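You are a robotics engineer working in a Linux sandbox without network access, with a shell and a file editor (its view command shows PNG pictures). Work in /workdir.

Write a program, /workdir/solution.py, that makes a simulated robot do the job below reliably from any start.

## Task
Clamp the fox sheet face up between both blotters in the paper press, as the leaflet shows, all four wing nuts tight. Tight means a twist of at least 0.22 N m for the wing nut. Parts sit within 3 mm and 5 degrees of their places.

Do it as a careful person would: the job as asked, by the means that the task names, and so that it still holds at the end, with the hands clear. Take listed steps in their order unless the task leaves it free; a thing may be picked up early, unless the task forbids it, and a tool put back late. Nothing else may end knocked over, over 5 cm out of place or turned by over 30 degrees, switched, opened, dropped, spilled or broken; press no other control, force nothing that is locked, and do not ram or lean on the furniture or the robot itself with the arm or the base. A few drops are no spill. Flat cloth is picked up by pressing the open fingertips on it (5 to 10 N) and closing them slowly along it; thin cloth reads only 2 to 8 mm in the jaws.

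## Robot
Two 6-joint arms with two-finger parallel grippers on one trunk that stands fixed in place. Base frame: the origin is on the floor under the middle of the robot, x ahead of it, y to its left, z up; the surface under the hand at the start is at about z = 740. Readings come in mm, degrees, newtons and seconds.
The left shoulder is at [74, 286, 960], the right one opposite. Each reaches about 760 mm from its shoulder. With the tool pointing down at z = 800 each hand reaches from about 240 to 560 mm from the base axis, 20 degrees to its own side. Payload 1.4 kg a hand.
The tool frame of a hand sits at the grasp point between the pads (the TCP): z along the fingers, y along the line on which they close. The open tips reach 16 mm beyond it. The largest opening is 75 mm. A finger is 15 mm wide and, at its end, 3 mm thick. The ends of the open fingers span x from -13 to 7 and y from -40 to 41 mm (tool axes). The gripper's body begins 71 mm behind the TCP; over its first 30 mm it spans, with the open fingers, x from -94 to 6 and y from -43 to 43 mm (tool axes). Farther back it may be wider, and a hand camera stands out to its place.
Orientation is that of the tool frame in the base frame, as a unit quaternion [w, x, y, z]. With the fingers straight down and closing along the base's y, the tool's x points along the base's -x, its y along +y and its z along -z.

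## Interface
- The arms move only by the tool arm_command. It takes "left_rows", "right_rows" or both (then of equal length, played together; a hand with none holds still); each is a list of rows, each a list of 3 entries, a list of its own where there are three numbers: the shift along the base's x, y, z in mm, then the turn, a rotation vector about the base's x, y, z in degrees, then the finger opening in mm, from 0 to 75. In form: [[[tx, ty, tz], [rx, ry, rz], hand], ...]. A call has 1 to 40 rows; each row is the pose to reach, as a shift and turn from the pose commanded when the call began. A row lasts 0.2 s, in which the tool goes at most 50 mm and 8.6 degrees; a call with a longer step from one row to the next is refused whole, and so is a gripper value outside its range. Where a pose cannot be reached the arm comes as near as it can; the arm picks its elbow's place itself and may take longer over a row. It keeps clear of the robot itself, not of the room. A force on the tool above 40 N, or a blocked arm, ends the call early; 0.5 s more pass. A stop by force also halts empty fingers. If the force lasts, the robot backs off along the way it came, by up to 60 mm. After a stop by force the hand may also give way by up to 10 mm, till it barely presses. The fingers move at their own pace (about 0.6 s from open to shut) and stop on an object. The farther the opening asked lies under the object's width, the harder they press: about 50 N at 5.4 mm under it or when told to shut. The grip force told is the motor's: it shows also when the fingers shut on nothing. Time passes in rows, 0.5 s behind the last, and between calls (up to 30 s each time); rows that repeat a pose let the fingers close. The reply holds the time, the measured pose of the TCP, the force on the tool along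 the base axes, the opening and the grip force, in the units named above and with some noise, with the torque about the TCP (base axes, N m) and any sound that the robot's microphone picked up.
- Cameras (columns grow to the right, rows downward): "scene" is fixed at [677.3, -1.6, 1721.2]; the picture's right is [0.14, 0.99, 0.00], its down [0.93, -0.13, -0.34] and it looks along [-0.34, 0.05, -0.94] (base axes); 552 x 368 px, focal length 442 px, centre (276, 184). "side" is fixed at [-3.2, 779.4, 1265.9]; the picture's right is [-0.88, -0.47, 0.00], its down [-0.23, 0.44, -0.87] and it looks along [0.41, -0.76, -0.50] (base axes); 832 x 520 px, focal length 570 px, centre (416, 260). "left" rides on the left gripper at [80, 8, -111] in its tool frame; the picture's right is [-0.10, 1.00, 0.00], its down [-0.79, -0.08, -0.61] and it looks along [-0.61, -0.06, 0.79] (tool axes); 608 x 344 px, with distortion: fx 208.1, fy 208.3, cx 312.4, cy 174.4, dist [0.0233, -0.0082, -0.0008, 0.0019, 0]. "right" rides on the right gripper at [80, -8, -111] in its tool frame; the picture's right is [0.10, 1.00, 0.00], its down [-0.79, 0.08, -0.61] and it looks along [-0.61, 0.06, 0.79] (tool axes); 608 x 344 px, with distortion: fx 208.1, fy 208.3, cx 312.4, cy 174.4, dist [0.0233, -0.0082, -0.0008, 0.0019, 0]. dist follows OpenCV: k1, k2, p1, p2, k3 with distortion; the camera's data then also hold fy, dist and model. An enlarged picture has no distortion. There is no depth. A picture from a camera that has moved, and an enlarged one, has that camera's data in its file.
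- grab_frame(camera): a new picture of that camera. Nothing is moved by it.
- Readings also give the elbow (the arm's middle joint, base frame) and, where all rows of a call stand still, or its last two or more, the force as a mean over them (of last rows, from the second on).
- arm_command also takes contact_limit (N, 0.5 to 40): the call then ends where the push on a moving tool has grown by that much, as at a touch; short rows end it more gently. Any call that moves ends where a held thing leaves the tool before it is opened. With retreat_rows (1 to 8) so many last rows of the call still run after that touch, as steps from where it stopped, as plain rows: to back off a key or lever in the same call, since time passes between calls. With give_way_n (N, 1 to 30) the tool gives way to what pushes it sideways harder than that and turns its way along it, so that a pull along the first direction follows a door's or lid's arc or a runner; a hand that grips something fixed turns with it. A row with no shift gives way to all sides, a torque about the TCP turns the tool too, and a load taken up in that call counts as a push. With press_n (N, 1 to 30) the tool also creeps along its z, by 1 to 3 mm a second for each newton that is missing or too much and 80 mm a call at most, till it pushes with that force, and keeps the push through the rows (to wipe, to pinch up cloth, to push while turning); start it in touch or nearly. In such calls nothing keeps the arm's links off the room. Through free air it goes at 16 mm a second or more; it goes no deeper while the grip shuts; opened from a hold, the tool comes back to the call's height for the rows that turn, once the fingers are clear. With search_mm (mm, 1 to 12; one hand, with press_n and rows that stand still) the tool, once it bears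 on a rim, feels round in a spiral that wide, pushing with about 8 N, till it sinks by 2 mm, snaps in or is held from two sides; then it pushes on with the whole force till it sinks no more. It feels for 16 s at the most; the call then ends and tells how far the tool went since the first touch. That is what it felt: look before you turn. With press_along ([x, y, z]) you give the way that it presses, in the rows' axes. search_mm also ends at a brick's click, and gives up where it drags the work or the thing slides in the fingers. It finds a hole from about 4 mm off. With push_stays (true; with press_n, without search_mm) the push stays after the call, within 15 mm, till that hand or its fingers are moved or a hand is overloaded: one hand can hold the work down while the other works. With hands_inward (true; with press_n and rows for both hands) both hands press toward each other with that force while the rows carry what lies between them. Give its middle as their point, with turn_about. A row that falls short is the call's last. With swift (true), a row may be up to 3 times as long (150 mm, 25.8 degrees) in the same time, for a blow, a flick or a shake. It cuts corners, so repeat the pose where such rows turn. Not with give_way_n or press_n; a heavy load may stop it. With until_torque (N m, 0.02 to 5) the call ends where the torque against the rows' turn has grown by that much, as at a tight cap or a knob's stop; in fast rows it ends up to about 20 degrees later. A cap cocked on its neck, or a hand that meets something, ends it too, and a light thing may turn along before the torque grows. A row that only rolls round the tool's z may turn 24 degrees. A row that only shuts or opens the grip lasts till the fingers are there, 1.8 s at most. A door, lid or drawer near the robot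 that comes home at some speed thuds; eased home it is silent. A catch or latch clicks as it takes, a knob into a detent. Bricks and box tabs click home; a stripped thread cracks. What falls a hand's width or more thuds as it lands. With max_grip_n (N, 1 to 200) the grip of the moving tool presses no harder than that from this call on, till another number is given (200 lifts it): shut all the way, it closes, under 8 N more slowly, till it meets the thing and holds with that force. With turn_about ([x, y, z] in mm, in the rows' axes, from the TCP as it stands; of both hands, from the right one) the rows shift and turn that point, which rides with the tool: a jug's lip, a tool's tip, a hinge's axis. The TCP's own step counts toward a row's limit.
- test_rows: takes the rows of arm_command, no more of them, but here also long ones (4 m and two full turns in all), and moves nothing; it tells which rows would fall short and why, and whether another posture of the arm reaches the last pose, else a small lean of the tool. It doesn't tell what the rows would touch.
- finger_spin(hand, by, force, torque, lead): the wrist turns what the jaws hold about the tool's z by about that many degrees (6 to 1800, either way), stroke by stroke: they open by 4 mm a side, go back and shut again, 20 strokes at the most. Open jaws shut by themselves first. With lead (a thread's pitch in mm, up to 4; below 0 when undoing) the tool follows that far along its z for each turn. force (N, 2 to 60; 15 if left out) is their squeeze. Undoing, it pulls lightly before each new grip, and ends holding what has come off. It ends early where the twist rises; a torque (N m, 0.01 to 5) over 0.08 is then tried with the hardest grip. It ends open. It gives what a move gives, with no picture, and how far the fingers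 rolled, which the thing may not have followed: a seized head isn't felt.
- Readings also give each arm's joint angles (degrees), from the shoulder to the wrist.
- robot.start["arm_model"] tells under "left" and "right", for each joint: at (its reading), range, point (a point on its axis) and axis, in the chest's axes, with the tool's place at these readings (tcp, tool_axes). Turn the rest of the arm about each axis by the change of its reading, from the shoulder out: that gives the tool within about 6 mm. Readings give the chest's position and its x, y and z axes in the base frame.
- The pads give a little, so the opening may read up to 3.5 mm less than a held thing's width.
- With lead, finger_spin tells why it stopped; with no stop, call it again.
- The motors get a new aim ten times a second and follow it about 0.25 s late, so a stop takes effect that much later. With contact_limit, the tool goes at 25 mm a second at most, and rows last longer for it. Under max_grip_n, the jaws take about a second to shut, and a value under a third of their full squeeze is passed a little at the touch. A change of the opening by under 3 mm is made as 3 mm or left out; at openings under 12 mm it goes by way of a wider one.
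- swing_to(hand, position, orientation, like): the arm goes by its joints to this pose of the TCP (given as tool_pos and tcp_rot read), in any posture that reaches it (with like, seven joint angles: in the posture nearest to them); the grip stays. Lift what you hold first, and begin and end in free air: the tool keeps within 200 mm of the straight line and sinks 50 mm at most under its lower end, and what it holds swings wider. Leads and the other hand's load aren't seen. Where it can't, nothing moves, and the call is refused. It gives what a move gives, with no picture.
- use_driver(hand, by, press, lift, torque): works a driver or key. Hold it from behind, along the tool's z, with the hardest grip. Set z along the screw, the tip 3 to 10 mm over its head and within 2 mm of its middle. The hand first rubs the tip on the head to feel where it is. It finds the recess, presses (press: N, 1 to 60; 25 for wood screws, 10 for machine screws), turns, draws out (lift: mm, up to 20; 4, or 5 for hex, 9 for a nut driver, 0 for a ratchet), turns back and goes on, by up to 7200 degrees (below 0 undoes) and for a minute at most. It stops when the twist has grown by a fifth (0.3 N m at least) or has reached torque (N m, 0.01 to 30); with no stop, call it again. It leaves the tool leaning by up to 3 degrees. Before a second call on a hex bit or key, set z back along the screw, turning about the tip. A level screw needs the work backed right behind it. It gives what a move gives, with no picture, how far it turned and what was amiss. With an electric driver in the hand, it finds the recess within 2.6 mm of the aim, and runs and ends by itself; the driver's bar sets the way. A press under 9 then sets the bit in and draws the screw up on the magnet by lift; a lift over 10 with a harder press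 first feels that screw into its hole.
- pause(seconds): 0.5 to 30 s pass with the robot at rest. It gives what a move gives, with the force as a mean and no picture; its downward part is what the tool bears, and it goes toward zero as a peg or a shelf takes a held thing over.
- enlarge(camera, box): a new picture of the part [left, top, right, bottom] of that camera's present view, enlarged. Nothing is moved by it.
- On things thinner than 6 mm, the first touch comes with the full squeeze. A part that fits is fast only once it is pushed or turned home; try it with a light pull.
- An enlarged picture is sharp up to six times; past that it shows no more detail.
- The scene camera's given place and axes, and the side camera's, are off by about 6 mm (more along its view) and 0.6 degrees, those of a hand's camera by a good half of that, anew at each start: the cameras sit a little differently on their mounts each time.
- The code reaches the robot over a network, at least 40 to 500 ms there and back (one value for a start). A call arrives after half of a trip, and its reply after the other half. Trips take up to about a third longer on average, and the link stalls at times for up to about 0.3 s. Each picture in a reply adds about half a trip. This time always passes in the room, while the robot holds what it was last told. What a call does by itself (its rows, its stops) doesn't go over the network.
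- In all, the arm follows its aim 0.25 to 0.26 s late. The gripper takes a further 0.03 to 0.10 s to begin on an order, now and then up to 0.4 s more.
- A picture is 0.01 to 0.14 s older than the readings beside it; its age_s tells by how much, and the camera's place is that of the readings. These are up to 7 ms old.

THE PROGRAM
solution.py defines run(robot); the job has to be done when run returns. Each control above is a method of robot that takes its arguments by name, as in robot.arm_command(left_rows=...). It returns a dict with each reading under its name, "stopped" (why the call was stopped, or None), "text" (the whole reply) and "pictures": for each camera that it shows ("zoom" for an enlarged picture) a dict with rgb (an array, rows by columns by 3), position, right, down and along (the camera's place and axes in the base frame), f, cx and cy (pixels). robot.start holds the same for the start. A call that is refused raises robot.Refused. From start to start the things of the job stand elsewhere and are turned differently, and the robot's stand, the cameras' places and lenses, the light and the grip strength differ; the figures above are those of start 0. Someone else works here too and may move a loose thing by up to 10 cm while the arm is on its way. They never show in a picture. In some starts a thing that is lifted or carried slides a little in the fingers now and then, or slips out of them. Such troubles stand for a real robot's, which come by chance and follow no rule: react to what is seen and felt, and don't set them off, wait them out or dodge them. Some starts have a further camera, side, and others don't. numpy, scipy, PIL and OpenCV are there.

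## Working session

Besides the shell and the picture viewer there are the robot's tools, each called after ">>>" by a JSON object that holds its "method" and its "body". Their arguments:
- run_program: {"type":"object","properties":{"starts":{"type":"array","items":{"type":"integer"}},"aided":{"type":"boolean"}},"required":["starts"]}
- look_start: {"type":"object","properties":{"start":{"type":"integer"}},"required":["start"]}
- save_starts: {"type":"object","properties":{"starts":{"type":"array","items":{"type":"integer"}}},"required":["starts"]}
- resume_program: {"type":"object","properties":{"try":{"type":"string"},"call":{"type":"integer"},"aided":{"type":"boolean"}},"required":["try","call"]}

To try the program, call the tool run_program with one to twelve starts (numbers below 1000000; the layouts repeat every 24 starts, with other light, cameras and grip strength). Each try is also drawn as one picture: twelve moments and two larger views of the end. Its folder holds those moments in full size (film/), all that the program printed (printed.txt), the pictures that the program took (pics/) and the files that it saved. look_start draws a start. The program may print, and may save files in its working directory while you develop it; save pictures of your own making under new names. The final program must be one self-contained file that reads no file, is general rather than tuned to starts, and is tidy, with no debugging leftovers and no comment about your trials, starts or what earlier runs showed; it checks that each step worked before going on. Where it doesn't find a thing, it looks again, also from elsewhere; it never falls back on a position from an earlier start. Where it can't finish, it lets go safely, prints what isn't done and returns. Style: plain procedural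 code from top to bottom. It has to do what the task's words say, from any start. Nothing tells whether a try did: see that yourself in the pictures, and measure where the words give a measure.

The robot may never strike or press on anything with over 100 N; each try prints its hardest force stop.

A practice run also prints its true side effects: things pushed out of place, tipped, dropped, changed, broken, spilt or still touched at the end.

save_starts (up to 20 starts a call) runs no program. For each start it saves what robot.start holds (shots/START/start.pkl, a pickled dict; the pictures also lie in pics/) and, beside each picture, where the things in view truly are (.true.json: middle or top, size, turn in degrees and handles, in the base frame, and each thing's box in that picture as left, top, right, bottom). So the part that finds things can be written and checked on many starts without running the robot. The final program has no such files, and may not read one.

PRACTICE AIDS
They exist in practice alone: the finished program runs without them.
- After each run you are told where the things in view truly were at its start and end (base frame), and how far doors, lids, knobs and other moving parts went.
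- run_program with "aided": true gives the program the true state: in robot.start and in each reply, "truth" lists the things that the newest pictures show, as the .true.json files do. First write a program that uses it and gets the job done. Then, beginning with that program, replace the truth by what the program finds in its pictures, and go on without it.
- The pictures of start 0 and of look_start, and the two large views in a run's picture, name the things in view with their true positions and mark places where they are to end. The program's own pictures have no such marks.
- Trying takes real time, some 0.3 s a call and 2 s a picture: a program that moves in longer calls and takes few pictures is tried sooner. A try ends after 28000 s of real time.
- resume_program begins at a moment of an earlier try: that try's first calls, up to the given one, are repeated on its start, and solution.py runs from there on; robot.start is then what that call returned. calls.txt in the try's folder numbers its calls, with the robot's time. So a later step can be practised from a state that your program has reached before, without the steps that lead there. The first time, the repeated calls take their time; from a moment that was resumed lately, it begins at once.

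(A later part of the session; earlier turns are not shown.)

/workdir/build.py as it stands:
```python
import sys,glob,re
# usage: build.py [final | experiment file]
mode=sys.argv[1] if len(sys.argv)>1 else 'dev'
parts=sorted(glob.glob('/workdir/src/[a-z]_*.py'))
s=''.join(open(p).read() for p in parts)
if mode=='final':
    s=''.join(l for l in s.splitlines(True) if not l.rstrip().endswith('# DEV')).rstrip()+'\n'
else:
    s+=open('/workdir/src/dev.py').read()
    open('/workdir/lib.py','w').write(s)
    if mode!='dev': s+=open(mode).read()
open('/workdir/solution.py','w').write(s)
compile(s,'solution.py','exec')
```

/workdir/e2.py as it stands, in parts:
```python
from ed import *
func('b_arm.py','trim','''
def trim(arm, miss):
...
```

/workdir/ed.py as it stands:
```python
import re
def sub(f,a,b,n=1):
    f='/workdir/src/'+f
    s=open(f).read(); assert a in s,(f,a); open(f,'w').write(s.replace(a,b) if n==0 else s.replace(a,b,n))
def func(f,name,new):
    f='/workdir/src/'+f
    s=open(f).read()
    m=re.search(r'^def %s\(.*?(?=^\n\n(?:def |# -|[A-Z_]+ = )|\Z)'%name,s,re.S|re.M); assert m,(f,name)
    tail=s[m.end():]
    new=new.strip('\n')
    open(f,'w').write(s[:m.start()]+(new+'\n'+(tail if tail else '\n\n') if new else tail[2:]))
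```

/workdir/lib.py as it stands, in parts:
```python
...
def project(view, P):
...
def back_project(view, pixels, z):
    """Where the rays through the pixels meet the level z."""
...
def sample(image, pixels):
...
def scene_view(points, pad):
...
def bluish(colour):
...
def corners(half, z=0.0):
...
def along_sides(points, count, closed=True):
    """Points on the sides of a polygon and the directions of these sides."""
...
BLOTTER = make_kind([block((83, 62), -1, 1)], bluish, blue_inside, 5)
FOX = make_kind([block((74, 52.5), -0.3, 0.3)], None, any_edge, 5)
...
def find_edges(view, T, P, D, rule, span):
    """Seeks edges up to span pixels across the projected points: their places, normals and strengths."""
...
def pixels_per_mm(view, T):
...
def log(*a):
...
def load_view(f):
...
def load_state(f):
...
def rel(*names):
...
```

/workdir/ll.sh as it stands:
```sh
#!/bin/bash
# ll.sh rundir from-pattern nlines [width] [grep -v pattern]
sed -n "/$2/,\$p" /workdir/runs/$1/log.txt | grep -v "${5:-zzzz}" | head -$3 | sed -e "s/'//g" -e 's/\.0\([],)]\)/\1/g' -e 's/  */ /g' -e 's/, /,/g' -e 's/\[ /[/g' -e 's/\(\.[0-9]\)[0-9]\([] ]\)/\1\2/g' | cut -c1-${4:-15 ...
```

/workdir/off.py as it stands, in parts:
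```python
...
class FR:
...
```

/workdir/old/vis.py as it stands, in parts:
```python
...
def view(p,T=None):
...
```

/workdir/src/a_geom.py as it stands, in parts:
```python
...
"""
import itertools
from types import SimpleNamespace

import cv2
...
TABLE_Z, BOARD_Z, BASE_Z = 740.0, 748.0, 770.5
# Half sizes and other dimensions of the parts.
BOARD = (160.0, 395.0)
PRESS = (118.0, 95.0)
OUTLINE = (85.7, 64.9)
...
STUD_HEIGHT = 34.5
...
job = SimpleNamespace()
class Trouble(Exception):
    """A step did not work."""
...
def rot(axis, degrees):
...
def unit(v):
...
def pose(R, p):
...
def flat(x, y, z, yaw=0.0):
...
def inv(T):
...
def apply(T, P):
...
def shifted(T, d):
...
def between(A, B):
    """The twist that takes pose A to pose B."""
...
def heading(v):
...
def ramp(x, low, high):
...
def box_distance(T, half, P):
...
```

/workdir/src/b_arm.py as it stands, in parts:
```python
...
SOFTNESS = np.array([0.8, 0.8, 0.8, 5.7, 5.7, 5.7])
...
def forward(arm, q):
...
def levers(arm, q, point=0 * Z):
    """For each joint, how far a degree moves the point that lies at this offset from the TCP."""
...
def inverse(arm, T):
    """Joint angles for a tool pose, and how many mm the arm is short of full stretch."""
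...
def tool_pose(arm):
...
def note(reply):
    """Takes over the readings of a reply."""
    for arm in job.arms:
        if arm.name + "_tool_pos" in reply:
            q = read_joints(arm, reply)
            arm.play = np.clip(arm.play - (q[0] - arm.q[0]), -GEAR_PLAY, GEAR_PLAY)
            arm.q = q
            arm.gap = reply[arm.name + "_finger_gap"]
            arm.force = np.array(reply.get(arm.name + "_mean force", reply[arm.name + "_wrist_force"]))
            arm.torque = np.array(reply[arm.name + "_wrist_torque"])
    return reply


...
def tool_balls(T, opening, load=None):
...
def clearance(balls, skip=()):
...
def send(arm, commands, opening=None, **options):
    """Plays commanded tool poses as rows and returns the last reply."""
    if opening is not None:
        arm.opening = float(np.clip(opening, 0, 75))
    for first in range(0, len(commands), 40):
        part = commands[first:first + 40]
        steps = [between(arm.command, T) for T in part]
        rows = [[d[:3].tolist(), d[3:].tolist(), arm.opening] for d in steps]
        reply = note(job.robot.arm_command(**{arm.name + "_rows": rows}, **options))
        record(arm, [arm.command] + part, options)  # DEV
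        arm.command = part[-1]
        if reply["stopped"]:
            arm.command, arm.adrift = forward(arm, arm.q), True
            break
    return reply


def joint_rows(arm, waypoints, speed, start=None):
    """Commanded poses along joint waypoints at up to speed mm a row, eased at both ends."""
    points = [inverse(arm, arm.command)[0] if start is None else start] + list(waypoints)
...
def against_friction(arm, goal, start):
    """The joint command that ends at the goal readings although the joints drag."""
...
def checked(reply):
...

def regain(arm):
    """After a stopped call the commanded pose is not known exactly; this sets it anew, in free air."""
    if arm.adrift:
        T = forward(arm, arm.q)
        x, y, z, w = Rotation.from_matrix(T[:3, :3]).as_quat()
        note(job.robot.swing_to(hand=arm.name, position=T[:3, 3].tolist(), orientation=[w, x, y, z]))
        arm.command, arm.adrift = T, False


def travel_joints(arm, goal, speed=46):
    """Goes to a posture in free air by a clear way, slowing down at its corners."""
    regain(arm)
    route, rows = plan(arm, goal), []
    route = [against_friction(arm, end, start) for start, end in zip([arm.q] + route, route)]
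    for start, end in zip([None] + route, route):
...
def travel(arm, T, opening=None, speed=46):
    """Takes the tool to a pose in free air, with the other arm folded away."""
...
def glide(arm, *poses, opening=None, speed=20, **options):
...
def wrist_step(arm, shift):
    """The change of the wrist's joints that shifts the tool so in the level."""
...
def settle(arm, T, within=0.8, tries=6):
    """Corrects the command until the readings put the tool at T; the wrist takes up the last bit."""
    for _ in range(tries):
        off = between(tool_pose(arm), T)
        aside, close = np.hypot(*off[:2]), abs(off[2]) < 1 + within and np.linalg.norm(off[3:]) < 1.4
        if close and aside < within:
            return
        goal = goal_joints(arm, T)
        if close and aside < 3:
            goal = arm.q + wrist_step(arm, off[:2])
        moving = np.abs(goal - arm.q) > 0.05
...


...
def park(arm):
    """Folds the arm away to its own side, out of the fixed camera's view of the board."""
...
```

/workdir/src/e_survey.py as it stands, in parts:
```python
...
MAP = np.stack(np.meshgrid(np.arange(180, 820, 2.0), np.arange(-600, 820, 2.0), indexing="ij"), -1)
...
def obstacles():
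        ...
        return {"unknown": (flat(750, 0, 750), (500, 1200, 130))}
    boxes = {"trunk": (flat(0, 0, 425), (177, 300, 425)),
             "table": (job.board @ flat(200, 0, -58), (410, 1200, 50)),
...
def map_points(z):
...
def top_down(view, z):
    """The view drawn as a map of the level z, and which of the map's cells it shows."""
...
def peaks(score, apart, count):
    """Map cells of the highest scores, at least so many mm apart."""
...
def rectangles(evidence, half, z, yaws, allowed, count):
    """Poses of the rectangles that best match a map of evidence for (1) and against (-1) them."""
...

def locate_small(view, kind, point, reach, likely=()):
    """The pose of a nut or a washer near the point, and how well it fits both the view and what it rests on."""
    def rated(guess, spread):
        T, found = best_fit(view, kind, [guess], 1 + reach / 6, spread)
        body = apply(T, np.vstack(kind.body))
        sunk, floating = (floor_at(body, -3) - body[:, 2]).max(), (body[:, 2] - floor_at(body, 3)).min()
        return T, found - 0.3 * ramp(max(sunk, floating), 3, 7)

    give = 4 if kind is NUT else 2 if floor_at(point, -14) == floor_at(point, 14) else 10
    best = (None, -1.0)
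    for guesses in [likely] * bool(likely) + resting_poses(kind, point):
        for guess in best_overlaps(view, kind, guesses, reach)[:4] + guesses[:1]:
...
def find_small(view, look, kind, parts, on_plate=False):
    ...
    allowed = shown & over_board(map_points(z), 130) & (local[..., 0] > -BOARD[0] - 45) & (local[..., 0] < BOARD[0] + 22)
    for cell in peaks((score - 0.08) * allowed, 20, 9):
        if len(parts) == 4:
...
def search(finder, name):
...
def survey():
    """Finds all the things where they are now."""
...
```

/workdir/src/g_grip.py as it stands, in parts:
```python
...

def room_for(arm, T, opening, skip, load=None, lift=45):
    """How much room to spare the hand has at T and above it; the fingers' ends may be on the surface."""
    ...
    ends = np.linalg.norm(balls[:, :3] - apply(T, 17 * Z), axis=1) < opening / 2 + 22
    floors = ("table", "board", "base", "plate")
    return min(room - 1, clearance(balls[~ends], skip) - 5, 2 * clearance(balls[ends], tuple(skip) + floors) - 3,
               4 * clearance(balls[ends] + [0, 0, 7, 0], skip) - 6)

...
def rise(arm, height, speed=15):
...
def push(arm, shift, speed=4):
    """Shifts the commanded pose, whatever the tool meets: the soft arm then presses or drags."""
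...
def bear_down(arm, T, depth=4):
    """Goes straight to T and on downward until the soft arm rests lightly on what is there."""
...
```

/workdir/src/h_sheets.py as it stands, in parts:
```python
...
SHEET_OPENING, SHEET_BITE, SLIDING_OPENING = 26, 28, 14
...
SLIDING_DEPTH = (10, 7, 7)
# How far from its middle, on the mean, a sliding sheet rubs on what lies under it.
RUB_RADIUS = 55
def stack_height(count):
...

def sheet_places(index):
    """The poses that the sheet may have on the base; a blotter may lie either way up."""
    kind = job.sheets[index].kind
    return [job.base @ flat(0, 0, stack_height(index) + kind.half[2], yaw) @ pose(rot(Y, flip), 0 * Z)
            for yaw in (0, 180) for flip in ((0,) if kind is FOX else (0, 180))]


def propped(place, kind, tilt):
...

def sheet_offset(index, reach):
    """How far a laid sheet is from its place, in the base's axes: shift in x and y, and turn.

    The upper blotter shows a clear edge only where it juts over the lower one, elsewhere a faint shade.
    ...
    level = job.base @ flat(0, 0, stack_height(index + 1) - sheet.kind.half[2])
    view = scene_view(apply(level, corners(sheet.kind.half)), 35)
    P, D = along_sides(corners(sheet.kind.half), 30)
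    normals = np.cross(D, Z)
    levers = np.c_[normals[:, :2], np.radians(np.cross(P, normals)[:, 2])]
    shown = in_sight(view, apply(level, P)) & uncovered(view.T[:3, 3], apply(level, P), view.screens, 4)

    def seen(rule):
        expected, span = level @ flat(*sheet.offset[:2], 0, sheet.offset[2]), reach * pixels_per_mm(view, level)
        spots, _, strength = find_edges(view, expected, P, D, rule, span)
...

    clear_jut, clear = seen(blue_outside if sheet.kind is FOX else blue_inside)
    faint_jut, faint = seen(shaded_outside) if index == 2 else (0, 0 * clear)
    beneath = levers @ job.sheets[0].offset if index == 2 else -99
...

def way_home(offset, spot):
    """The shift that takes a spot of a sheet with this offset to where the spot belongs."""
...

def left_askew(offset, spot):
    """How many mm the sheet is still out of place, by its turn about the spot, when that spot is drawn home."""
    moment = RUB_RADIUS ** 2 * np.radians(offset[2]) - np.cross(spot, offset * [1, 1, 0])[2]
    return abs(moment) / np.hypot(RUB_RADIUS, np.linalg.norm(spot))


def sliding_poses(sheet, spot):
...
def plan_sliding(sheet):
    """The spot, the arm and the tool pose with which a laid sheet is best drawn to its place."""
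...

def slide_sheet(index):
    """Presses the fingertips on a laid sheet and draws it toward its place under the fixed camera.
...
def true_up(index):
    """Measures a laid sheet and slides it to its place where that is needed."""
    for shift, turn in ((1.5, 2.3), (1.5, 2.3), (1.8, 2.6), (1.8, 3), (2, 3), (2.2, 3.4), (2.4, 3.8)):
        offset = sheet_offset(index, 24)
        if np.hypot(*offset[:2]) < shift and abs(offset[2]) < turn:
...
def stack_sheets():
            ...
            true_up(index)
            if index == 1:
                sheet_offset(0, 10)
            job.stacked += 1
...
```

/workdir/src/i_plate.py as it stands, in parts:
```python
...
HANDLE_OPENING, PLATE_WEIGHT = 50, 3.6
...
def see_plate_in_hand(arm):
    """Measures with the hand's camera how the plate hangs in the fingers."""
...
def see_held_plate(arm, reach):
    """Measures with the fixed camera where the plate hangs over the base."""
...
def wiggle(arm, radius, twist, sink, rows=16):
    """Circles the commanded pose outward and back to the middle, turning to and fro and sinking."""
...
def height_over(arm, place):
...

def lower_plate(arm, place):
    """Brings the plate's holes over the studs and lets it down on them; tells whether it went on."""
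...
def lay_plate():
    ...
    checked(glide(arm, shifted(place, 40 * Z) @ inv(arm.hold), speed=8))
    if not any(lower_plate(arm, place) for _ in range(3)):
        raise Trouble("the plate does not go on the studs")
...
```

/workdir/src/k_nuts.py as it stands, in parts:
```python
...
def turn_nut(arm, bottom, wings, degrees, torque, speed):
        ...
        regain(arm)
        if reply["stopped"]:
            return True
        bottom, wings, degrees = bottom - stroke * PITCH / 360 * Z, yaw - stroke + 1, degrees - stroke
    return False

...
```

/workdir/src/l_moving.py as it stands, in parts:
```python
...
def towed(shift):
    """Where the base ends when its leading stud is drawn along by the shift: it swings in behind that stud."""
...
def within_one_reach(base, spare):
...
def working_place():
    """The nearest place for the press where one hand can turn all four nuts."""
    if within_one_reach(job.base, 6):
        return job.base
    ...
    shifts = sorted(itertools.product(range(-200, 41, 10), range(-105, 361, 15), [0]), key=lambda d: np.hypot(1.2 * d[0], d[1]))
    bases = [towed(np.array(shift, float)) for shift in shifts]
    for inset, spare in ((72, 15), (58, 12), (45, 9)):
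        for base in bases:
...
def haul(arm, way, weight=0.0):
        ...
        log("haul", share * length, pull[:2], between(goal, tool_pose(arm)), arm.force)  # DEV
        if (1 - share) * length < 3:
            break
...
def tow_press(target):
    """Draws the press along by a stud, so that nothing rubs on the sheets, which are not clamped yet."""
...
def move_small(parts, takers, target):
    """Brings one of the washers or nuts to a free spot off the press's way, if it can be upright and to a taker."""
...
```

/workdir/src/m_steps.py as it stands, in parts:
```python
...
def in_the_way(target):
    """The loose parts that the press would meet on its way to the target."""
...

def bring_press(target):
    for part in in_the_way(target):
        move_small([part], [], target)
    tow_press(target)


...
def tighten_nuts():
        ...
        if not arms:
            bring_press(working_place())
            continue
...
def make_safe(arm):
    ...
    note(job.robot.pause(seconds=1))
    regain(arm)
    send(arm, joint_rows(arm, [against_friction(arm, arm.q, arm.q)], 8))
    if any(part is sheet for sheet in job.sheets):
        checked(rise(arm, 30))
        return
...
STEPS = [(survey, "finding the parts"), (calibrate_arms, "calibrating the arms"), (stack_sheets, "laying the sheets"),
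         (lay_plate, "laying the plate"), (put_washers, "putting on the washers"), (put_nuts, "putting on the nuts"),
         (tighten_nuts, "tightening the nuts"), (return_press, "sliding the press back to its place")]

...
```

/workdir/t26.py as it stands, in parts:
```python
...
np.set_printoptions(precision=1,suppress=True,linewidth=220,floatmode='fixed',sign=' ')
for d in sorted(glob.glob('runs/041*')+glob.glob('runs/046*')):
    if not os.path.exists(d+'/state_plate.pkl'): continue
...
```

```bash
cd /workdir && ./ll.sh 046_start63 "snapshot washers" 400 150 "trim\|lined\|_hold\|_stud\|haul\|census\|bear\|stroke\|hub\|_washer\|_nut \|_seated\|_plate" | grep -A12 -m2 "MOVE left .3[78].*-30\|MOVE right .3[78].*-30" | head -40; grep -h "_small\|_look" runs/046_start63/log.txt | tail -14 | cut -c1-150
```

```text
[1236 #799] 235_small [ 380. -312.] 0.72 [ 390.28 -306.11  754.42] 88.52 0.98
[1243 #801] 236_look [-25.79 -12.17   5.84  39.2  -12.05 118.97] 0.39
[1255 #817] 242_small [ 380. -312.] 0.71 [ 390.28 -306.08  754.52] 88.57 0.98
[1262 #819] 243_look [-26.39 -12.81   6.18  39.34 -12.89 120.48] 0.34
[1273 #835] 249_small [ 380. -312.] 0.71 [ 390.26 -306.03  754.56] 88.54 0.97
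[1280 #837] 250_look [-0.03 -0.77 -9.78  2.04 -0.92 -0.25] 0.48
[1292 #853] 256_small [ 380. -312.] 0.71 [ 390.26 -306.05  754.53] 88.49 0.98
[1299 #855] 257_look [-25.7  -12.26   6.05  39.08 -12.12 119.28] 0.36
[1311 #871] 263_small [ 380. -312.] 0.71 [ 390.28 -306.07  754.52] 88.57 0.98
[1318 #873] 264_look [-26.05 -12.62   6.15  39.29 -12.45 119.4 ] 0.36
[1330 #889] 270_small [ 380. -312.] 0.71 [ 390.28 -306.07  754.5 ] 88.58 0.98
[1337 #891] 271_look [-25.92 -13.55   6.38  39.29 -11.72 118.61] 0.39
[1349 #907] 277_small [ 380. -312.] 0.71 [ 390.27 -306.04  754.55] 88.51 0.96
[1356 #909] 278_look [-0.76 -2.49 -7.48  1.25 -0.17  0.18] 0.36
```

```bash
cd /workdir && grep "TRUE" runs/046_start61/log.txt | sed -e "s/'//g" -e 's/\.0\([],)]\)/\1/g' -e 's/  */ /g' -e 's/, /,/g' | cut -c1-150 | tail -6; grep "_small" runs/046_start61/log.txt | head -12 | cut -c1-150; ls runs/046_start61/dbg | grep -c jpg; python3 mm.py 3 0.6 runs/046_start61/dbg/329_look.jpg runs/046_start61/dbg/245_look.jpg runs/046_start61/dbg/170_plate.jpg
```

```text
[366 #318] TRUE [458,100] -90.00 [(otter,[0,0,-5],-1,0),(otter,[-4,2,-2],1,0),(sheet,[0,-1,-4],-1,0)]
[391 #342] TRUE [458,100] -90.00 [(otter,[0,0,-5],-1,0),(otter,[2,1,-2],1,0),(sheet,[0,-1,-4],-1,0)]
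[415 #362] TRUE [458,100] -90.00 [(otter,[0,0,-5],-1,0),(otter,[1,-2,-2],1,0),(sheet,[0,-1,-4],-1,0)]
[415 #364] TRUE [458,100] -90.00 [(otter,[0,0,-5],-1,0),(otter,[1,-2,-2],1,0),(sheet,[0,-1,-4],-1,0)]
[456 #389] TRUE [458,100] -90.00 [(otter,[0,0,-5],-1,0),(otter,[1,-2,-2],1,0),(plate,[-1,-1,18],0,0)]
[556 #456] TRUE [387,154] -91.00 [(otter,[0,0,-5],-1,0),(otter,[1,-3,-2],1,0),(plate,[0,-1,18],0,0)]
[7 #13] 005_small [268. 490.] 1.38 [265.87 491.99 749.47] 31.60 0.91
[7 #14] 006_small [ 550. -204.] 0.87 [ 538.49 -201.59  751.99] 0.22 0.25
[7 #15] 007_small [278. 418.] 0.70 [275.77 420.9  751.89] 3.08 0.95
[7 #16] 008_small [ 400. -204.] 0.54 [ 417.31 -194.45  752.  ] 0.41 0.27
[7 #17] 009_small [ 550. -152.] 0.53 [ 538.45 -144.2   751.98] 0.28 0.24
[7 #18] 010_small [302.  48.] 0.51 [298.8   48.5  752.06] 0.29 0.86
[7 #19] 011_small [378.  -2.] 0.44 [373.8    5.63 752.  ] 0.30 0.21
[7 #20] 012_small [490.  -2.] 0.41 [492.39 -10.21 752.01] 0.51 0.16
[7 #21] 013_small [ 400. -152.] 0.40 [ 417.73 -144.97  752.  ] 0.71 0.33
[7 #22] 014_small [352. 442.] 0.24 [364.68 435.14 763.28] 0.04 0.06
[7 #23] 015_small [564. 418.] 0.22 [553.5  418.37 763.28] 0.07 0.12
[7 #24] 016_small [574. 444.] 0.22 [578.04 426.39 763.28] 0.18 0.20
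386
```

```bash
cd /workdir && python3 mm.py 3 0.6 runs/046_start61/dbg/329_look.jpg runs/046_start61/dbg/170_plate.jpg runs/046_start61/pics/000_scene.png runs/046_start63/dbg/235_small.jpg runs/046_start63/dbg/236_look.jpg runs/046_start63/dbg/250_look.jpg; grep "MOVE\|NUT" runs/046_start63/log.txt | tail -9 | cut -c1-150
```

```text
[1030 #703] NUT left [394.52   0.09 747.43] 180 1
[1216 #780] MOVE right [ 390.12 -305.93  755.42] 88.33 180 41 -28 [398.6   -4.15 770.89]
[1236 #799] MOVE right [ 390.28 -306.11  754.42] 88.52 180 41 -28 [398.63  -4.18 770.92]
[1255 #817] MOVE right [ 390.28 -306.08  754.52] 88.57 180 41 -28 [398.64  -4.19 770.93]
[1273 #835] MOVE right [ 390.26 -306.03  754.56] 88.54 180 35 -28 [398.52  -4.06 771.15]
[1292 #853] MOVE right [ 390.26 -306.05  754.53] 88.49 180 41 -28 [398.63  -4.18 770.92]
[1311 #871] MOVE right [ 390.28 -306.07  754.52] 88.57 180 41 -28 [398.64  -4.19 770.93]
[1330 #889] MOVE right [ 390.28 -306.07  754.5 ] 88.58 180 41 -28 [398.64  -4.19 770.93]
[1349 #907] MOVE right [ 390.27 -306.04  754.55] 88.51 180 35 -28 [398.52  -4.06 771.14]
```

View /workdir/pics/m.png

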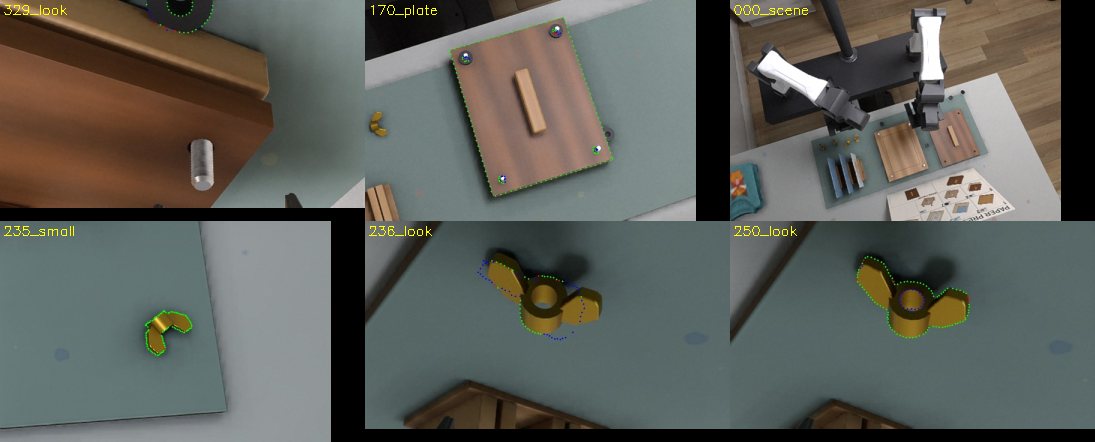

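```bash
cd /workdir && rm -rf old && cp -r src old && cat > e1.py <<'E'
from ed import *
sub('a_geom.py','import itertools\n','import itertools\nimport re\n')
sub('b_arm.py','''            arm.q = q
''','''            arm.q, arm.angles = q, list(reply[arm.name + "_joint angles"])
''')
sub('b_arm.py','''            arm.command, arm.adrift = forward(arm, arm.q), True
            break
''','''            arm.command, arm.adrift = forward(arm, arm.q), True
            break
        short = re.search(r"out of reach.*?row (\\d+)", reply["text"])
        if short:
            arm.command, arm.adrift = part[min(int(short[1]), len(part)) - 1], True
            break
''')
func('b_arm.py','regain','''
def regain(arm):
    """Sets the commanded pose anew, in free air: it drifts over many calls, and is lost where one ends early."""
    T = forward(arm, against_friction(arm, arm.q, arm.q))
    x, y, z, w = Rotation.from_matrix(T[:3, :3]).as_quat()
    try:
        note(job.robot.swing_to(hand=arm.name, position=T[:3, 3].tolist(), orientation=[w, x, y, z], like=arm.angles))
    except job.robot.Refused as refusal:  # DEV
        return log("REGAIN refused", refusal)  # DEV
    except job.robot.Refused:
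        return
    log("regain", arm.name, arm.adrift, between(T, forward(arm, arm.q)))  # DEV
    arm.command, arm.adrift = T, False
''')
sub('b_arm.py','''    for _ in range(tries):
        off = between(tool_pose(arm), T)
''','''    for _ in range(tries):
        if arm.adrift:
            regain(arm)
        off = between(tool_pose(arm), T)
''')
sub('k_nuts.py','''        regain(arm)
        if reply["stopped"]:
            return True
''','''        if reply["stopped"]:
            regain(arm)
            return True
''')
sub('m_steps.py','''    regain(arm)
    send(arm, joint_rows''','''    if arm.adrift:
        regain(arm)
    send(arm, joint_rows''')
# trunk in the read frame
sub('a_geom.py','''BOARD = (160.0, 395.0)
''','''BOARD, TRUNK = (160.0, 395.0), (177.0, 300.0, 850.0)
''')
sub('e_survey.py','"trunk": (flat(0, 0, 425), (177, 300, 425))','"trunk": (np.eye(4), TRUNK)')
sub('g_grip.py','''    floors = ("table", "board", "base", "plate")
    return min(room - 1, clearance(balls[~ends], skip) - 5, 2 * clearance(balls[ends], tuple(skip) + floors) - 3,
               4 * clearance(balls[ends] + [0, 0, 7, 0], skip) - 6)''','''    floors = ("table", "board", "base", "plate")
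    return min(room - 1, clearance(balls[~ends], skip) - 5, 2 * clearance(balls[ends], tuple(skip) + floors) - 3,
               4 * clearance(balls[ends] + [0, 0, 7, 0], skip) - 6, off_trunk(arm, q, opening))''')
sub('g_grip.py','''def room_for(''','''def off_trunk(arm, q, opening):
    """The room between the trunk and a hand that bears down at q, going by the readings as the robot itself does."""
    balls = tool_balls(shifted(forward(arm, q), -10 * Z), opening)
    return (box_distance(np.eye(4), TRUNK, balls[:, :3]) - balls[:, 3]).min()


def room_for(''')
# small parts
sub('e_survey.py','''def locate_small(view, kind, point, reach, likely=()):
    """The pose of a nut or a washer near the point, and how well it fits both the view and what it rests on."""''','''def locate_small(view, kind, point, reach, likely=()):
    """The pose of a nut or a washer near the point, and how well it fits both the view and what it rests on.

    A hand's camera knows its own height less well than the fixed one.
    """''')
sub('e_survey.py','ramp(max(sunk, floating), 3, 7)','ramp(max(sunk, floating) - doubt, 0, 4)')
sub('e_survey.py','''    best = (None, -1.0)
    for guesses in [likely]''','''    best, doubt = (None, -1.0), 3 if view.T[2, 3] > 1400 else 12
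    for guesses in [likely]''')
sub('e_survey.py','peaks((score - 0.08) * allowed, 20, 9)','peaks((score - 0.08) * allowed, 20, 14)')
# working place
sub('l_moving.py','''    if within_one_reach(job.base, 6):''','''    if within_one_reach(job.base, 6 if job.home is None else 2):''')
sub('l_moving.py','''    bases = [towed(np.array(shift, float)) for shift in shifts]
    for inset, spare in ((72, 15), (58, 12), (45, 9)):''','''    bases = [towed(np.array(shift, float)) for shift in shifts if np.hypot(*shift[:2]) > 24]
    for inset, spare in ((72, 15), (58, 12), (45, 9), (40, 7), (32, 5)):''')
sub('l_moving.py','''        if (1 - share) * length < 3:''','''        if (1 - share) * length < 3 or arm.adrift:''')
sub('m_steps.py','''def bring_press(target):
    for part in in_the_way(target):
        move_small([part], [], target)
    tow_press(target)
''','''def bring_press():
    """Looks afresh at the press's way to its working place; clears a part off that way, or else tows the press."""
    survey()
    target = working_place()
    if in_the_way(target):
        move_small(in_the_way(target), [], target)
    elif target is not job.base:
        tow_press(target)
''')
sub('m_steps.py','bring_press(target)\n','bring_press()\n',0)
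sub('m_steps.py','bring_press(working_place())','bring_press()')
sub('m_steps.py','''(lay_plate, "laying the plate"), (put_washers''','''(lay_plate, "laying the plate"), (survey, "finding the washers and nuts"),
         (put_washers''')
sub('m_steps.py','''(put_nuts, "putting on the nuts"),
         (tighten''','''(put_nuts, "putting on the nuts"),
         (tighten''')
# plate
func('i_plate.py','lower_plate','''
def lower_plate(arm, place, aside):
    """Brings the plate's holes over the studs, aiming aside by that much, and lets it down; tells whether it went on."""
    tips = STUD_HEIGHT - stack_height(3)
    above = shifted(place, [*aside, tips + 6])
    see_plate_in_hand(arm)
    for _ in range(4):
        settle(arm, above @ inv(arm.hold), 0.8, 4)
        see_held_plate(arm, 5)
        off = between(tool_pose(arm) @ arm.hold, above)
        log("hover", off, arm.sag)  # DEV
        if np.hypot(*off[:2]) < 0.9 and abs(off[5]) < 0.4:
            break
    rel("press plate")  # DEV
    checked(rise(arm, tips - 6 - height_over(arm, place), 3))
    log("lower", height_over(arm, place) - tips, between(place, tool_pose(arm) @ arm.hold), arm.force)  # DEV
    wiggle(arm, 3, 0.75, 5)
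    log("lower", height_over(arm, place) - tips, between(place, tool_pose(arm) @ arm.hold), arm.force)  # DEV
    if height_over(arm, place) > tips - 7:
        rel("press plate")  # DEV
        checked(glide(arm, shifted(above, 5 * Z) @ inv(arm.hold), speed=5))
        return False
    arm.burden = 0 * Z
    push(arm, -(height_over(arm, place) + 12) * Z, 3)
    for _ in range(4):
        before = height_over(arm, place)
        wiggle(arm, 2, 0.5, 5, 8)
        if before - height_over(arm, place) < 0.7:
            see_plate_in_hand(arm)
            log("seat", before, height_over(arm, place), arm.force)  # DEV
            if height_over(arm, place) < 4.5:
                return True
    arm.burden = -PLATE_WEIGHT * Z
    checked(glide(arm, shifted(above, 5 * Z) @ inv(arm.hold), speed=5))
    return False
''')
sub('i_plate.py','''    if not any(lower_plate(arm, place) for _ in range(3)):''','''    if not any(lower_plate(arm, place, aside) for aside in ((0, 0), (0, 0), (-1.5, 0), (1.5, 0), (0, 1.5), (0, -1.5))):''')
# sheets
sub('h_sheets.py','''# How far from its middle''','''# The upper blotter is laid this much short, on the fox sheet, so that its edge cannot catch that sheet's edge.
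LAID_SHORT = (0, 0, 16)
# How far from its middle''')
func('h_sheets.py','sheet_places','''
def sheet_places(index):
    """The poses in which the sheet may be laid on the base; a blotter may lie either way up."""
    kind = job.sheets[index].kind
    return [job.base @ flat(0, 0, stack_height(index) + kind.half[2], yaw) @ pose(rot(Y, flip), LAID_SHORT[index] * Y)
            for yaw in (0, 180) for flip in ((0,) if kind is FOX else (0, 180))]
''')
sub('h_sheets.py','''def sheet_offset(index, reach):
    """How far a laid sheet is from its place, in the base's axes: shift in x and y, and turn.
''','''def rough_offset(view, index):
    """About where a laid blotter is, by the blue that it shows; blue over the lower one's margin tells nothing."""
    image, shown = top_down(view, BASE_Z)
    if index:
        lower, fox = (box_distance(sheet.T, (*sheet.kind.half[:2], 99), map_points(BASE_Z)) for sheet in job.sheets[:2])
        shown &= (lower > 1) | (fox < -1)
    yaws, near = heading(job.base[:3, 0]) + np.arange(-24, 25, 2), np.linalg.norm(MAP - job.base[:2, 3], axis=2) < 80
    for T in rectangles((2 * bluish(image) - 1) * shown, BLOTTER.half[:2], BASE_Z, yaws, near, 1):
        T = inv(job.base) @ T
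        return np.r_[T[:2, 3], heading(T[:3, 0])]
    raise Trouble("a sheet is not on the base")


def sheet_offset(index, afresh):
    """How far a laid sheet is from its place, in the base's axes: shift in x and y, and turn.
''')
sub('h_sheets.py','''    view = scene_view(apply(level, corners(sheet.kind.half)), 35)
''','''    view = scene_view(apply(level, corners(sheet.kind.half)), 35)
    reach = 24 if afresh and sheet.kind is FOX else 7
    if afresh and sheet.kind is BLOTTER:
        sheet.offset = rough_offset(view, index)
        log("rough", sheet.offset)  # DEV
''')
func('h_sheets.py','way_home','''
def amiss(offset):
    """The shift of a sheet with this offset, and as much of its turn, in radians, as is worth correcting."""
    return offset * [1, 1, 0], np.radians(offset[2] - np.clip(offset[2], -1.5, 1.5))


def way_home(offset, spot):
    """The shift that takes a spot of a sheet with this offset to where the spot belongs."""
    shift, turn = amiss(offset)
    return -shift - turn * np.cross(Z, spot)
''')
func('h_sheets.py','left_askew','''
def left_askew(offset, spot):
    """How many mm the sheet is still out of place, by its turn about the spot, when that spot is drawn home."""
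    shift, turn = amiss(offset)
    return abs(RUB_RADIUS ** 2 * turn - np.cross(spot, shift)[2]) / np.hypot(RUB_RADIUS, np.linalg.norm(spot))
''')
func('h_sheets.py','slide_sheet','''
def urge(arm, change):
    """Changes the commanded joint angles by that much."""
    return checked(send(arm, joint_rows(arm, [inverse(arm, arm.command)[0] + change], 1.5)))


def slide_sheet(index):
    """Presses the fingertips on a laid sheet and draws it toward its place under the fixed camera.

    The pull is raised until the sheet follows; the wrist, which hardly sticks, draws it over the last bit.
    """
    sheet = job.sheets[index]
    spot, arm, T = plan_sliding(sheet)
    home = job.base[:3, :3] @ way_home(sheet.offset, spot)
    way = unit(home)
    log("slide with", arm.name, spot[:2], left_askew(sheet.offset, spot), T[:3, 2], sheet.offset)  # DEV
    travel(arm, shifted(T, 18 * Z), SLIDING_OPENING)
    bear_down(arm, T, 2)
    checked(glide(arm, shifted(tool_pose(arm), -SLIDING_DEPTH[index] * Z), speed=4))
    end, pulling = tool_pose(arm)[:3, 3] + home, False
    trace = []  # DEV
    for _ in range(40):
        before, home = home, job.base[:3, :3] @ way_home(sheet_offset(index, False), spot)
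        trace.append("%.1f/%.1f" % (home @ way, np.cross(way, home)[2]))  # DEV
        if home @ way < 0.4 or (tool_pose(arm)[:3, 3] + home - end) @ way > 14:
            break
        pulling, left = pulling or (before - home) @ way > 0.4, np.linalg.norm(home)
        if not pulling:
            urge(arm, SOFTNESS * (np.degrees(levers(arm, arm.q)) @ way) * np.clip(left / 12, 0.2, 0.5) / 1000)
        elif left > 7:
            push(arm, min(4, left / 3) * unit(home), 1.5)
        else:
            urge(arm, wrist_step(arm, np.clip(left / 2, 0.9, 2) * unit(home)[:2]))
        trace[-1] += "p" if not pulling else "a" if left > 7 else "w"  # DEV
    log("slid", " ".join(trace), sheet.offset, (tool_pose(arm)[:3, 3] + home - end) @ way)  # DEV
    checked(send(arm, [shifted(forward(arm, arm.q), -4 * Z)]))
    checked(rise(arm, 25, 8))
    park(arm)
''')
sub('h_sheets.py','''((1.5, 2.3), (1.5, 2.3), (1.8, 2.6), (1.8, 3), (2, 3), (2.2, 3.4), (2.4, 3.8)):
        offset = sheet_offset(index, 24)''','''((1.2, 2.5), (1.2, 2.8), (1.2, 3), (1.5, 3), (1.5, 3.2), (1.8, 3.4), (2.1, 3.6), (2.4, 3.8)):
        offset = sheet_offset(index, True)''')
sub('h_sheets.py','''            if index == 1:
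                sheet_offset(0, 10)''','''            if index == 1:
                sheet_offset(0, False)''')
E
python3 e1.py && python3 build.py && grep -n "STEPS = " -A4 src/m_steps.py && cat > t28.py <<'E'
from off import *
import sys,re,os
lib.show=lambda *a,**k:None
lib.log=lambda *a:None
for d in sorted(glob.glob('runs/046*')):
    L=open(d+'/log.txt').read().split('\n')
    for index in (0,2):
        job.robot=FR();job.robot.start=load_state(d+'/state_laid%d.pkl'%index)
        i=next(i for i,l in enumerate(L) if l.endswith('snapshot laid%d'%index))
        n=re.search(r'(\d+)_laid',L[i+1]).group(1)
        v=load_view(d+'/dbg/%s_laid.pkl'%n)
        lib.scene_view=lambda *a:v
        r=rough_offset(v,index)
        o=sheet_offset(index,True)
        t=[x for x in re.findall(r"\('otter', \[(.*?)\], (\S+),",L[i-1]) if x[0].endswith('-5.0' if index==0 else '-2.0') or x[0].endswith('-3.0')]
        print(d[-2:],index,r,o,t)
E
python3 t28.py
```

```text
245:STEPS = [(survey, "finding the parts"), (calibrate_arms, "calibrating the arms"), (stack_sheets, "laying the sheets"),
246-         (lay_plate, "laying the plate"), (survey, "finding the washers and nuts"),
247-         (put_washers, "putting on the washers"), (put_nuts, "putting on the nuts"),
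248-         (tighten_nuts, "tightening the nuts"), (return_press, "sliding the press back to its place")]
249-
49 0 [-1.03 -0.95  0.  ] [-1.23 -1.5   0.  ] [('-1.0, -1.0, -5.0', '0.0')]
49 2 [ 1.   17.05  0.  ] [-0.3  16.2  -0.51] [('0.0, 16.0, -2.0', '0.0')]
50 0 [-0.89 -1.57  0.  ] [ 0.71 -0.87 -0.18] [('0.0, 0.0, -5.0', '0.0')]
50 2 [1.15 8.42 0.  ] [-1.   10.57 -0.51] [('-1.0, 11.0, -2.0', '0.0')]
52 0 [-3.55 -1.74 -2.  ] [-2.55 -2.44 -0.8 ] [('-3.0, -3.0, -5.0', '-1.0')]
52 2 [-1.55 -1.74 -0.  ] [ 0.45  0.26 -1.71] [('0.0, 0.0, -2.0', '-2.0')]
55 0 [-2.1   0.76 -2.  ] [-2.1   0.06 -1.58] [('-2.0, 0.0, -5.0', '-1.0')]
55 2 [-0.09  2.74 -2.  ] [-1.09  2.59 -1.67] [('-1.0, 3.0, -2.0', '-2.0')]
56 0 [-1.45  0.07 -0.  ] [-1.9   1.52 -0.24] [('-2.0, 1.0, -5.0', '-1.0')]
56 2 [  6.37 -27.98   2.  ] [  5.07 -27.28   2.09] [('5.0, -27.0, -2.0', '2.0')]
57 0 [-0.25 -0.3  -0.  ] [ 0.05 -0.3   1.02] [('0.0, 0.0, -5.0', '1.0')]
57 2 [-0.24 -2.3  -0.  ] [ 1.21 -2.45  0.6 ] [('1.0, -2.0, -2.0', '1.0')]
58 0 [-1.28 -2.72  0.  ] [-1.13 -1.87 -0.27] [('-1.0, -1.0, -5.0', '0.0')]
58 2 [ 0.74 -0.74  0.  ] [-0.96 -0.74 -0.33] [('-1.0, 0.0, -2.0', '0.0')]
59 0 [ 0.91 -5.77  2.  ] [ 1.21 -4.92  2.09] [('1.0, -5.0, -5.0', '2.0')]
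59 2 [ 0.91 -5.77  2.  ] [-0.09 -4.92  1.67] [('1.0, -5.0, -2.0', '2.0')]
61 0 [-5.16 -1.55 -2.  ] [-5.71 -0.85 -1.49] [('-6.0, -1.0, -5.0', '-1.0')]
61 2 [-5.15  0.45  0.  ] [-5.15 -0.55 -1.2 ] [('-5.0, -1.0, -2.0', '-1.0')]
63 0 [-4.12 -0.73 -2.  ] [-5.12 -1.58 -2.51] [('-5.0, -2.0, -5.0', '-2.0')]
63 2 [-4.12 -0.73 -2.  ] [-4.82 -1.78 -1.22] [('-5.0, -1.0, -2.0', '-1.0')]
64 0 [-0.32  0.59 -0.  ] [-0.52  1.44  0.09] [('1.0, 1.0, -5.0', '1.0')]
64 2 [-2.32  0.61 -0.  ] [-1.62  1.51  0.12] [('-1.0, -1.0, -2.0', '0.0')]
65 0 [-1.81  0.97 -2.  ] [-1.36  0.52 -1.4 ] [('-1.0, 0.0, -5.0', '-1.0')]
65 2 [-1.8   2.97 -2.  ] [ 0.65  2.82 -1.49] [('1.0, 3.0, -2.0', '-1.0')]
```

```bash
cd /workdir && cat > t29.py <<'E'
from off import *
import sys,re,os
lib.log=lambda *a:None
def sides(view,index):
    sheet=job.sheets[index]
    level = job.base @ flat(0, 0, stack_height(index + 1) - sheet.kind.half[2])
    P, D = along_sides(corners(sheet.kind.half), 30); normals = np.cross(D, Z)
    expected, span = level @ flat(*sheet.offset[:2], 0, sheet.offset[2]), 7 * pixels_per_mm(view, level)
    spots, _, strength = find_edges(view, expected, P, D, blue_outside if index==1 else blue_inside, span)
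    jut = ((apply(inv(level), back_project(view, spots, level[2, 3])) - P) * normals).sum(1)
    return np.median(jut.reshape(4,-1),1), strength.reshape(4,-1).mean(1)
for d in sorted(glob.glob('runs/046*')+glob.glob('runs/041*')):
    L=open(d+'/log.txt').read().split('\n')
    row=[]
    for index in (0,1):
        job.robot=FR();job.robot.start=load_state(d+'/state_laid%d.pkl'%index)
        i=next(i for i,l in enumerate(L) if l.endswith('snapshot laid%d'%index))
        n=re.search(r'(\d+)_laid',L[i+1]).group(1)
        v=load_view(d+'/dbg/%s_laid.pkl'%n)
        lib.scene_view=lambda *a:v
        lib.show=lambda *a,**k:None
        o=sheet_offset(index,True)
        j,s=sides(v,index)
        t=[x for x in re.findall(r"\('(?:otter|sheet)', \[(.*?)\], (\S+),",L[i-1]) if x[0].endswith('-5.0' if index==0 else '-4.0')]
        row.append('%s mid (%.1f %.1f) size (%.1f %.1f) T %s'%(o[:2].round(1),(j[3]-j[1])/2,(j[0]-j[2])/2,j[3]+j[1],j[0]+j[2],t[0][0].replace('.0','')[:-4] if t else ''))
    print(d[-2:],'%4.0f'%heading(job.base[:3,0]),' | '.join(row))
E
python3 t29.py
```

```text
t0    4 [-0.6 19.1] mid (0.0 19.2) size (2.0 -0.3) T -1, 19 | [0.  0.4] mid (0.0 0.4) size (-0.1 -0.2) T 0, 0
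11    0 [-0.9 -1.1] mid (-0.6 -1.0) size (1.2 0.3) T -1, -1 | [0.  1.7] mid (-0.1 1.7) size (-0.1 -0.3) T 0, 2
12    0 [-2.4 -0.2] mid (-2.3 -0.8) size (-0.1 0.9) T -2, 0 | [-1.3  2.3] mid (-1.3 2.4) size (-0.0 -0.2) T -1, 3
14   -0 [-2.7 -1.3] mid (-2.5 -1.5) size (-0.2 0.2) T -2, -1 | [-1.6  0.3] mid (-1.5 0.4) size (-0.1 -0.3) T -1, 0
18    1 [-2.2  0.2] mid (-2.2 0.7) size (-0.1 1.7) T -2, 0 | [-1.  -0.7] mid (-1.0 -0.7) size (-0.0 -0.2) T -1, -1
21    1 [-1.   2.5] mid (-0.0 2.5) size (2.6 -0.2) T 0, 2 | [-0.2  3.3] mid (-0.1 3.3) size (-0.1 -0.2) T 0, 3
23  165 [ 3.7 -1.7] mid (3.7 -1.7) size (-0.1 0.1) T -4, 3 | [0.2 0.2] mid (0.1 0.1) size (-0.1 -0.3) T 0, 0
t3    1 [-4.2 -3. ] mid (-4.3 -2.8) size (0.2 -0.3) T -4, -3 | [-1.  1.] mid (-1.0 0.9) size (-0.0 -0.3) T -1, 1
t5   -1 [-2.1  3.6] mid (-2.1 3.5) size (0.1 -0.3) T -2, 4 | [-2.8  1.7] mid (-2.8 1.7) size (-0.2 -0.3) T -3, 2
t6    0 [ 2.7 -0.3] mid (2.8 -0.8) size (-0.2 0.9) T 2, 0 | [-0.6 -1.4] mid (-0.6 -1.5) size (-0.1 -0.3) T -1, -2
49    0 [-1.2 -1.5] mid (-0.3 -1.4) size (1.9 0.2) T -1, -1 | [-3.2  2.7] mid (-3.0 2.8) size (-0.1 -0.2) T -3, 3
50    0 [ 0.7 -0.9] mid (-0.1 -0.9) size (1.8 0.4) T 0, 0 | [0.2 2.3] mid (0.2 2.3) size (0.0 -0.3) T 0, 2
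52    0 [-2.5 -2.4] mid (-2.4 -2.4) size (-0.3 -0.3) T -3, -3 | [-2.7 -0.8] mid (-2.7 -0.9) size (-0.2 -0.3) T -3, -1
55    0 [-2.1  0.1] mid (-2.1 0.2) size (-0.1 2.9) T -2, 0 | [-6.  2.] mid (-5.8 2.2) size (-0.2 -0.4) T -6, 2
56    0 [-1.9  1.5] mid (-1.8 1.3) size (-0.0 0.7) T -2, 1 | [-2.3  4.7] mid (-2.3 4.8) size (-0.2 -0.3) T -3, 5
57   -0 [ 0.1 -0.3] mid (0.1 -0.7) size (1.9 0.6) T 0, 0 | [ 0.8 -0.2] mid (0.8 -0.2) size (-0.1 -0.4) T 1, 0
58    0 [-1.1 -1.9] mid (-1.1 -1.9) size (0.6 0.3) T -1, -1 | [-0.2  2.6] mid (-0.1 2.5) size (-0.0 -0.1) T 0, 3
59   -0 [ 1.2 -4.9] mid (1.4 -4.8) size (0.3 -0.3) T 1, -5 | [1.  2.2] mid (1.1 2.2) size (-0.1 -0.2) T 1, 2
61    0 [-5.7 -0.9] mid (-5.7 -1.3) size (-0.0 0.3) T -6, -1 | [-2.4  0.7] mid (-2.4 0.7) size (-0.0 -0.3) T -2, 1
63   -0 [-5.1 -1.6] mid (-5.1 -1.8) size (-0.3 0.1) T -5, -2 | [-11.3  -1.4] mid (-8.3 -1.6) size (-6.1 -0.3) T -11, -2
64    0 [-0.5  1.4] mid (0.3 1.3) size (2.0 0.7) T 1, 1 | [1.4 0.3] mid (1.4 0.3) size (-0.0 -0.3) T 2, 0
65    0 [-1.4  0.5] mid (-1.5 1.2) size (0.2 0.9) T -1, 0 | [-2.8  0. ] mid (-2.9 0.0) size (-0.1 -0.3) T -3, 0
```

```bash
cd /workdir && cat > e2.py <<'E'
from ed import *
sub('h_sheets.py','''def sheet_offset(index, afresh):''','''def without_wood(view):
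    """The view with the base's wood, its shades and its outline evenly light, and with what is blue dark."""
    wood = sample(view.image, project(view, apply(job.base, along_sides(corners(np.subtract(PRESS, 6)), 20)[0])))
    blue = view.image[..., 2:] - view.image[..., :1] * np.percentile(wood[:, 2] / (wood[:, 0] + 1), 35)
    return SimpleNamespace(**{**vars(view), "image": np.clip(120 - blue, 0, 120).repeat(3, 2).astype("f4")})


def sheet_offset(index, afresh):''')
sub('h_sheets.py','''    def seen(rule):
''','''    def seen(view, rule):
''')
sub('h_sheets.py','''seen(blue_outside if sheet.kind is FOX else blue_inside)
    faint_jut, faint = seen(shaded_outside)''','''seen(view, blue_outside) if sheet.kind is FOX else seen(without_wood(view), dark_inside)
    faint_jut, faint = seen(view, shaded_outside)''')
E
python3 e2.py && python3 build.py && sed -i 's/find_edges(view, expected, P, D, blue_outside if index==1 else blue_inside, span)/find_edges(without_wood(view), expected, P, D, dark_inside, span)/; s/for index in (0,1):/for index in (0,2):/; s/else .-4.0.)/else ("-2.0","-3.0"))/' t29.py && python3 t29.py
```

```text
t0    4 [-0.1 19.1] mid (-0.2 19.1) size (0.1 -0.2) T -1, 19 | [ 0.5 10. ] mid (0.8 10.2) size (0.5 -0.3) T 0, 10
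11    0 [-0.6 -0.6] mid (-0.7 -0.6) size (0.4 0.0) T -1, -1 | [ 1.2 -0.9] mid (0.7 -0.8) size (1.2 0.6) T 1, -1
12    0 [-2.4 -0.2] mid (-2.3 -0.1) size (-0.0 -0.4) T -2, 0 | [-1.8  1.7] mid (-1.3 1.5) size (1.4 0.5) T -2, 2
14   -0 [-2.5 -1.3] mid (-2.5 -1.3) size (-0.0 -0.1) T -2, -1 | [-1.4  2.1] mid (-0.9 2.1) size (1.1 0.3) T -1, 2
18    1 [-2.2  0.2] mid (-2.2 0.2) size (0.2 -0.2) T -2, 0 | [ 1.2 12.8] mid (0.8 12.7) size (1.1 -0.1) T 1, 13
21    1 [-0.5  2.5] mid (-0.4 2.4) size (0.0 -0.3) T 0, 2 | [-0.2  5. ] mid (-0.1 2.8) size (0.4 4.1) T 0, 5
23  165 [ 3.9 -1.6] mid (3.9 -1.5) size (0.1 -0.1) T -4, 3 | [  3.  -13.8] mid (2.3 -14.2) size (1.6 -0.7) T 1, 15
t3    1 [-4.4 -3. ] mid (-4.4 -3.0) size (0.3 -0.1) T -4, -3 | [-3.7  6.6] mid (-3.1 6.1) size (1.5 0.7) T -4, 6
t5   -1 [-2.1  3.6] mid (-2.1 3.5) size (0.1 -0.2) T -2, 4 | [-0.9  0.9] mid (-0.6 0.8) size (0.6 0.2) T -1, 1
t6    0 [ 2.7 -0.2] mid (2.7 -0.2) size (0.4 -0.0) T 2, 0 | [3.6 1.1] mid (3.6 1.0) size (0.0 0.6) T 3, 1
49    0 [-1.  -1.2] mid (-1.1 -1.3) size (0.4 0.2) T -1, -1 | [-0.3 16.5] mid (-0.1 16.3) size (0.4 0.2) T 0, 16
50    0 [ 0.1 -0.6] mid (0.1 -0.6) size (0.5 0.2) T 0, 0 | [-0.8 10.9] mid (-0.5 10.8) size (0.6 0.2) T -1, 11
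52    0 [-2.5 -2.6] mid (-2.5 -2.5) size (-0.2 -0.3) T -3, -3 | [0.2 0.1] mid (-0.0 -0.2) size (0.2 -0.2) T 0, 0
55    0 [-2.1  0.1] mid (-2.1 0.0) size (-0.0 -0.4) T -2, 0 | [-0.9  2.4] mid (-1.0 2.0) size (-0.0 0.7) T -1, 3
56    0 [-1.7  0.6] mid (-1.8 0.7) size (0.1 -0.0) T -2, 1 | [  5.1 -27.4] mid (5.1 -27.5) size (-0.3 -0.2) T 5, -27
57   -0 [0.2 0. ] mid (0.3 0.0) size (-0.2 -0.4) T 0, 0 | [ 0.9 -2.4] mid (0.8 -2.3) size (0.1 0.1) T 1, -2
58    0 [-0.8 -1.7] mid (-0.8 -1.8) size (0.1 -0.0) T -1, -1 | [-0.8 -0.3] mid (-0.2 -0.2) size (1.4 -0.0) T -1, 0
59   -0 [ 1.4 -4.8] mid (1.3 -4.8) size (0.1 -0.3) T 1, -5 | [-0.1 -4.9] mid (0.7 -4.9) size (0.7 -0.1) T 1, -5
61    0 [-5.6 -1. ] mid (-5.7 -1.0) size (-0.1 -0.5) T -6, -1 | [-5.1 -0.6] mid (-3.7 -0.5) size (2.7 0.0) T -5, -1
63   -0 [-5.1 -1.7] mid (-5.2 -1.7) size (0.2 -0.0) T -5, -2 | [-5.  -1.3] mid (-3.2 -1.3) size (3.4 0.4) T -5, -1
64    0 [0.5 0.7] mid (0.5 0.8) size (-0.0 -0.2) T 1, 1 | [-1.6 -0.7] mid (-1.1 -0.5) size (1.3 0.3) T -1, -1
65    0 [-1.3  0.3] mid (-1.3 0.3) size (0.0 -0.3) T -1, 0 | [0.5 3. ] mid (0.1 2.6) size (1.3 0.4) T 1, 3
```

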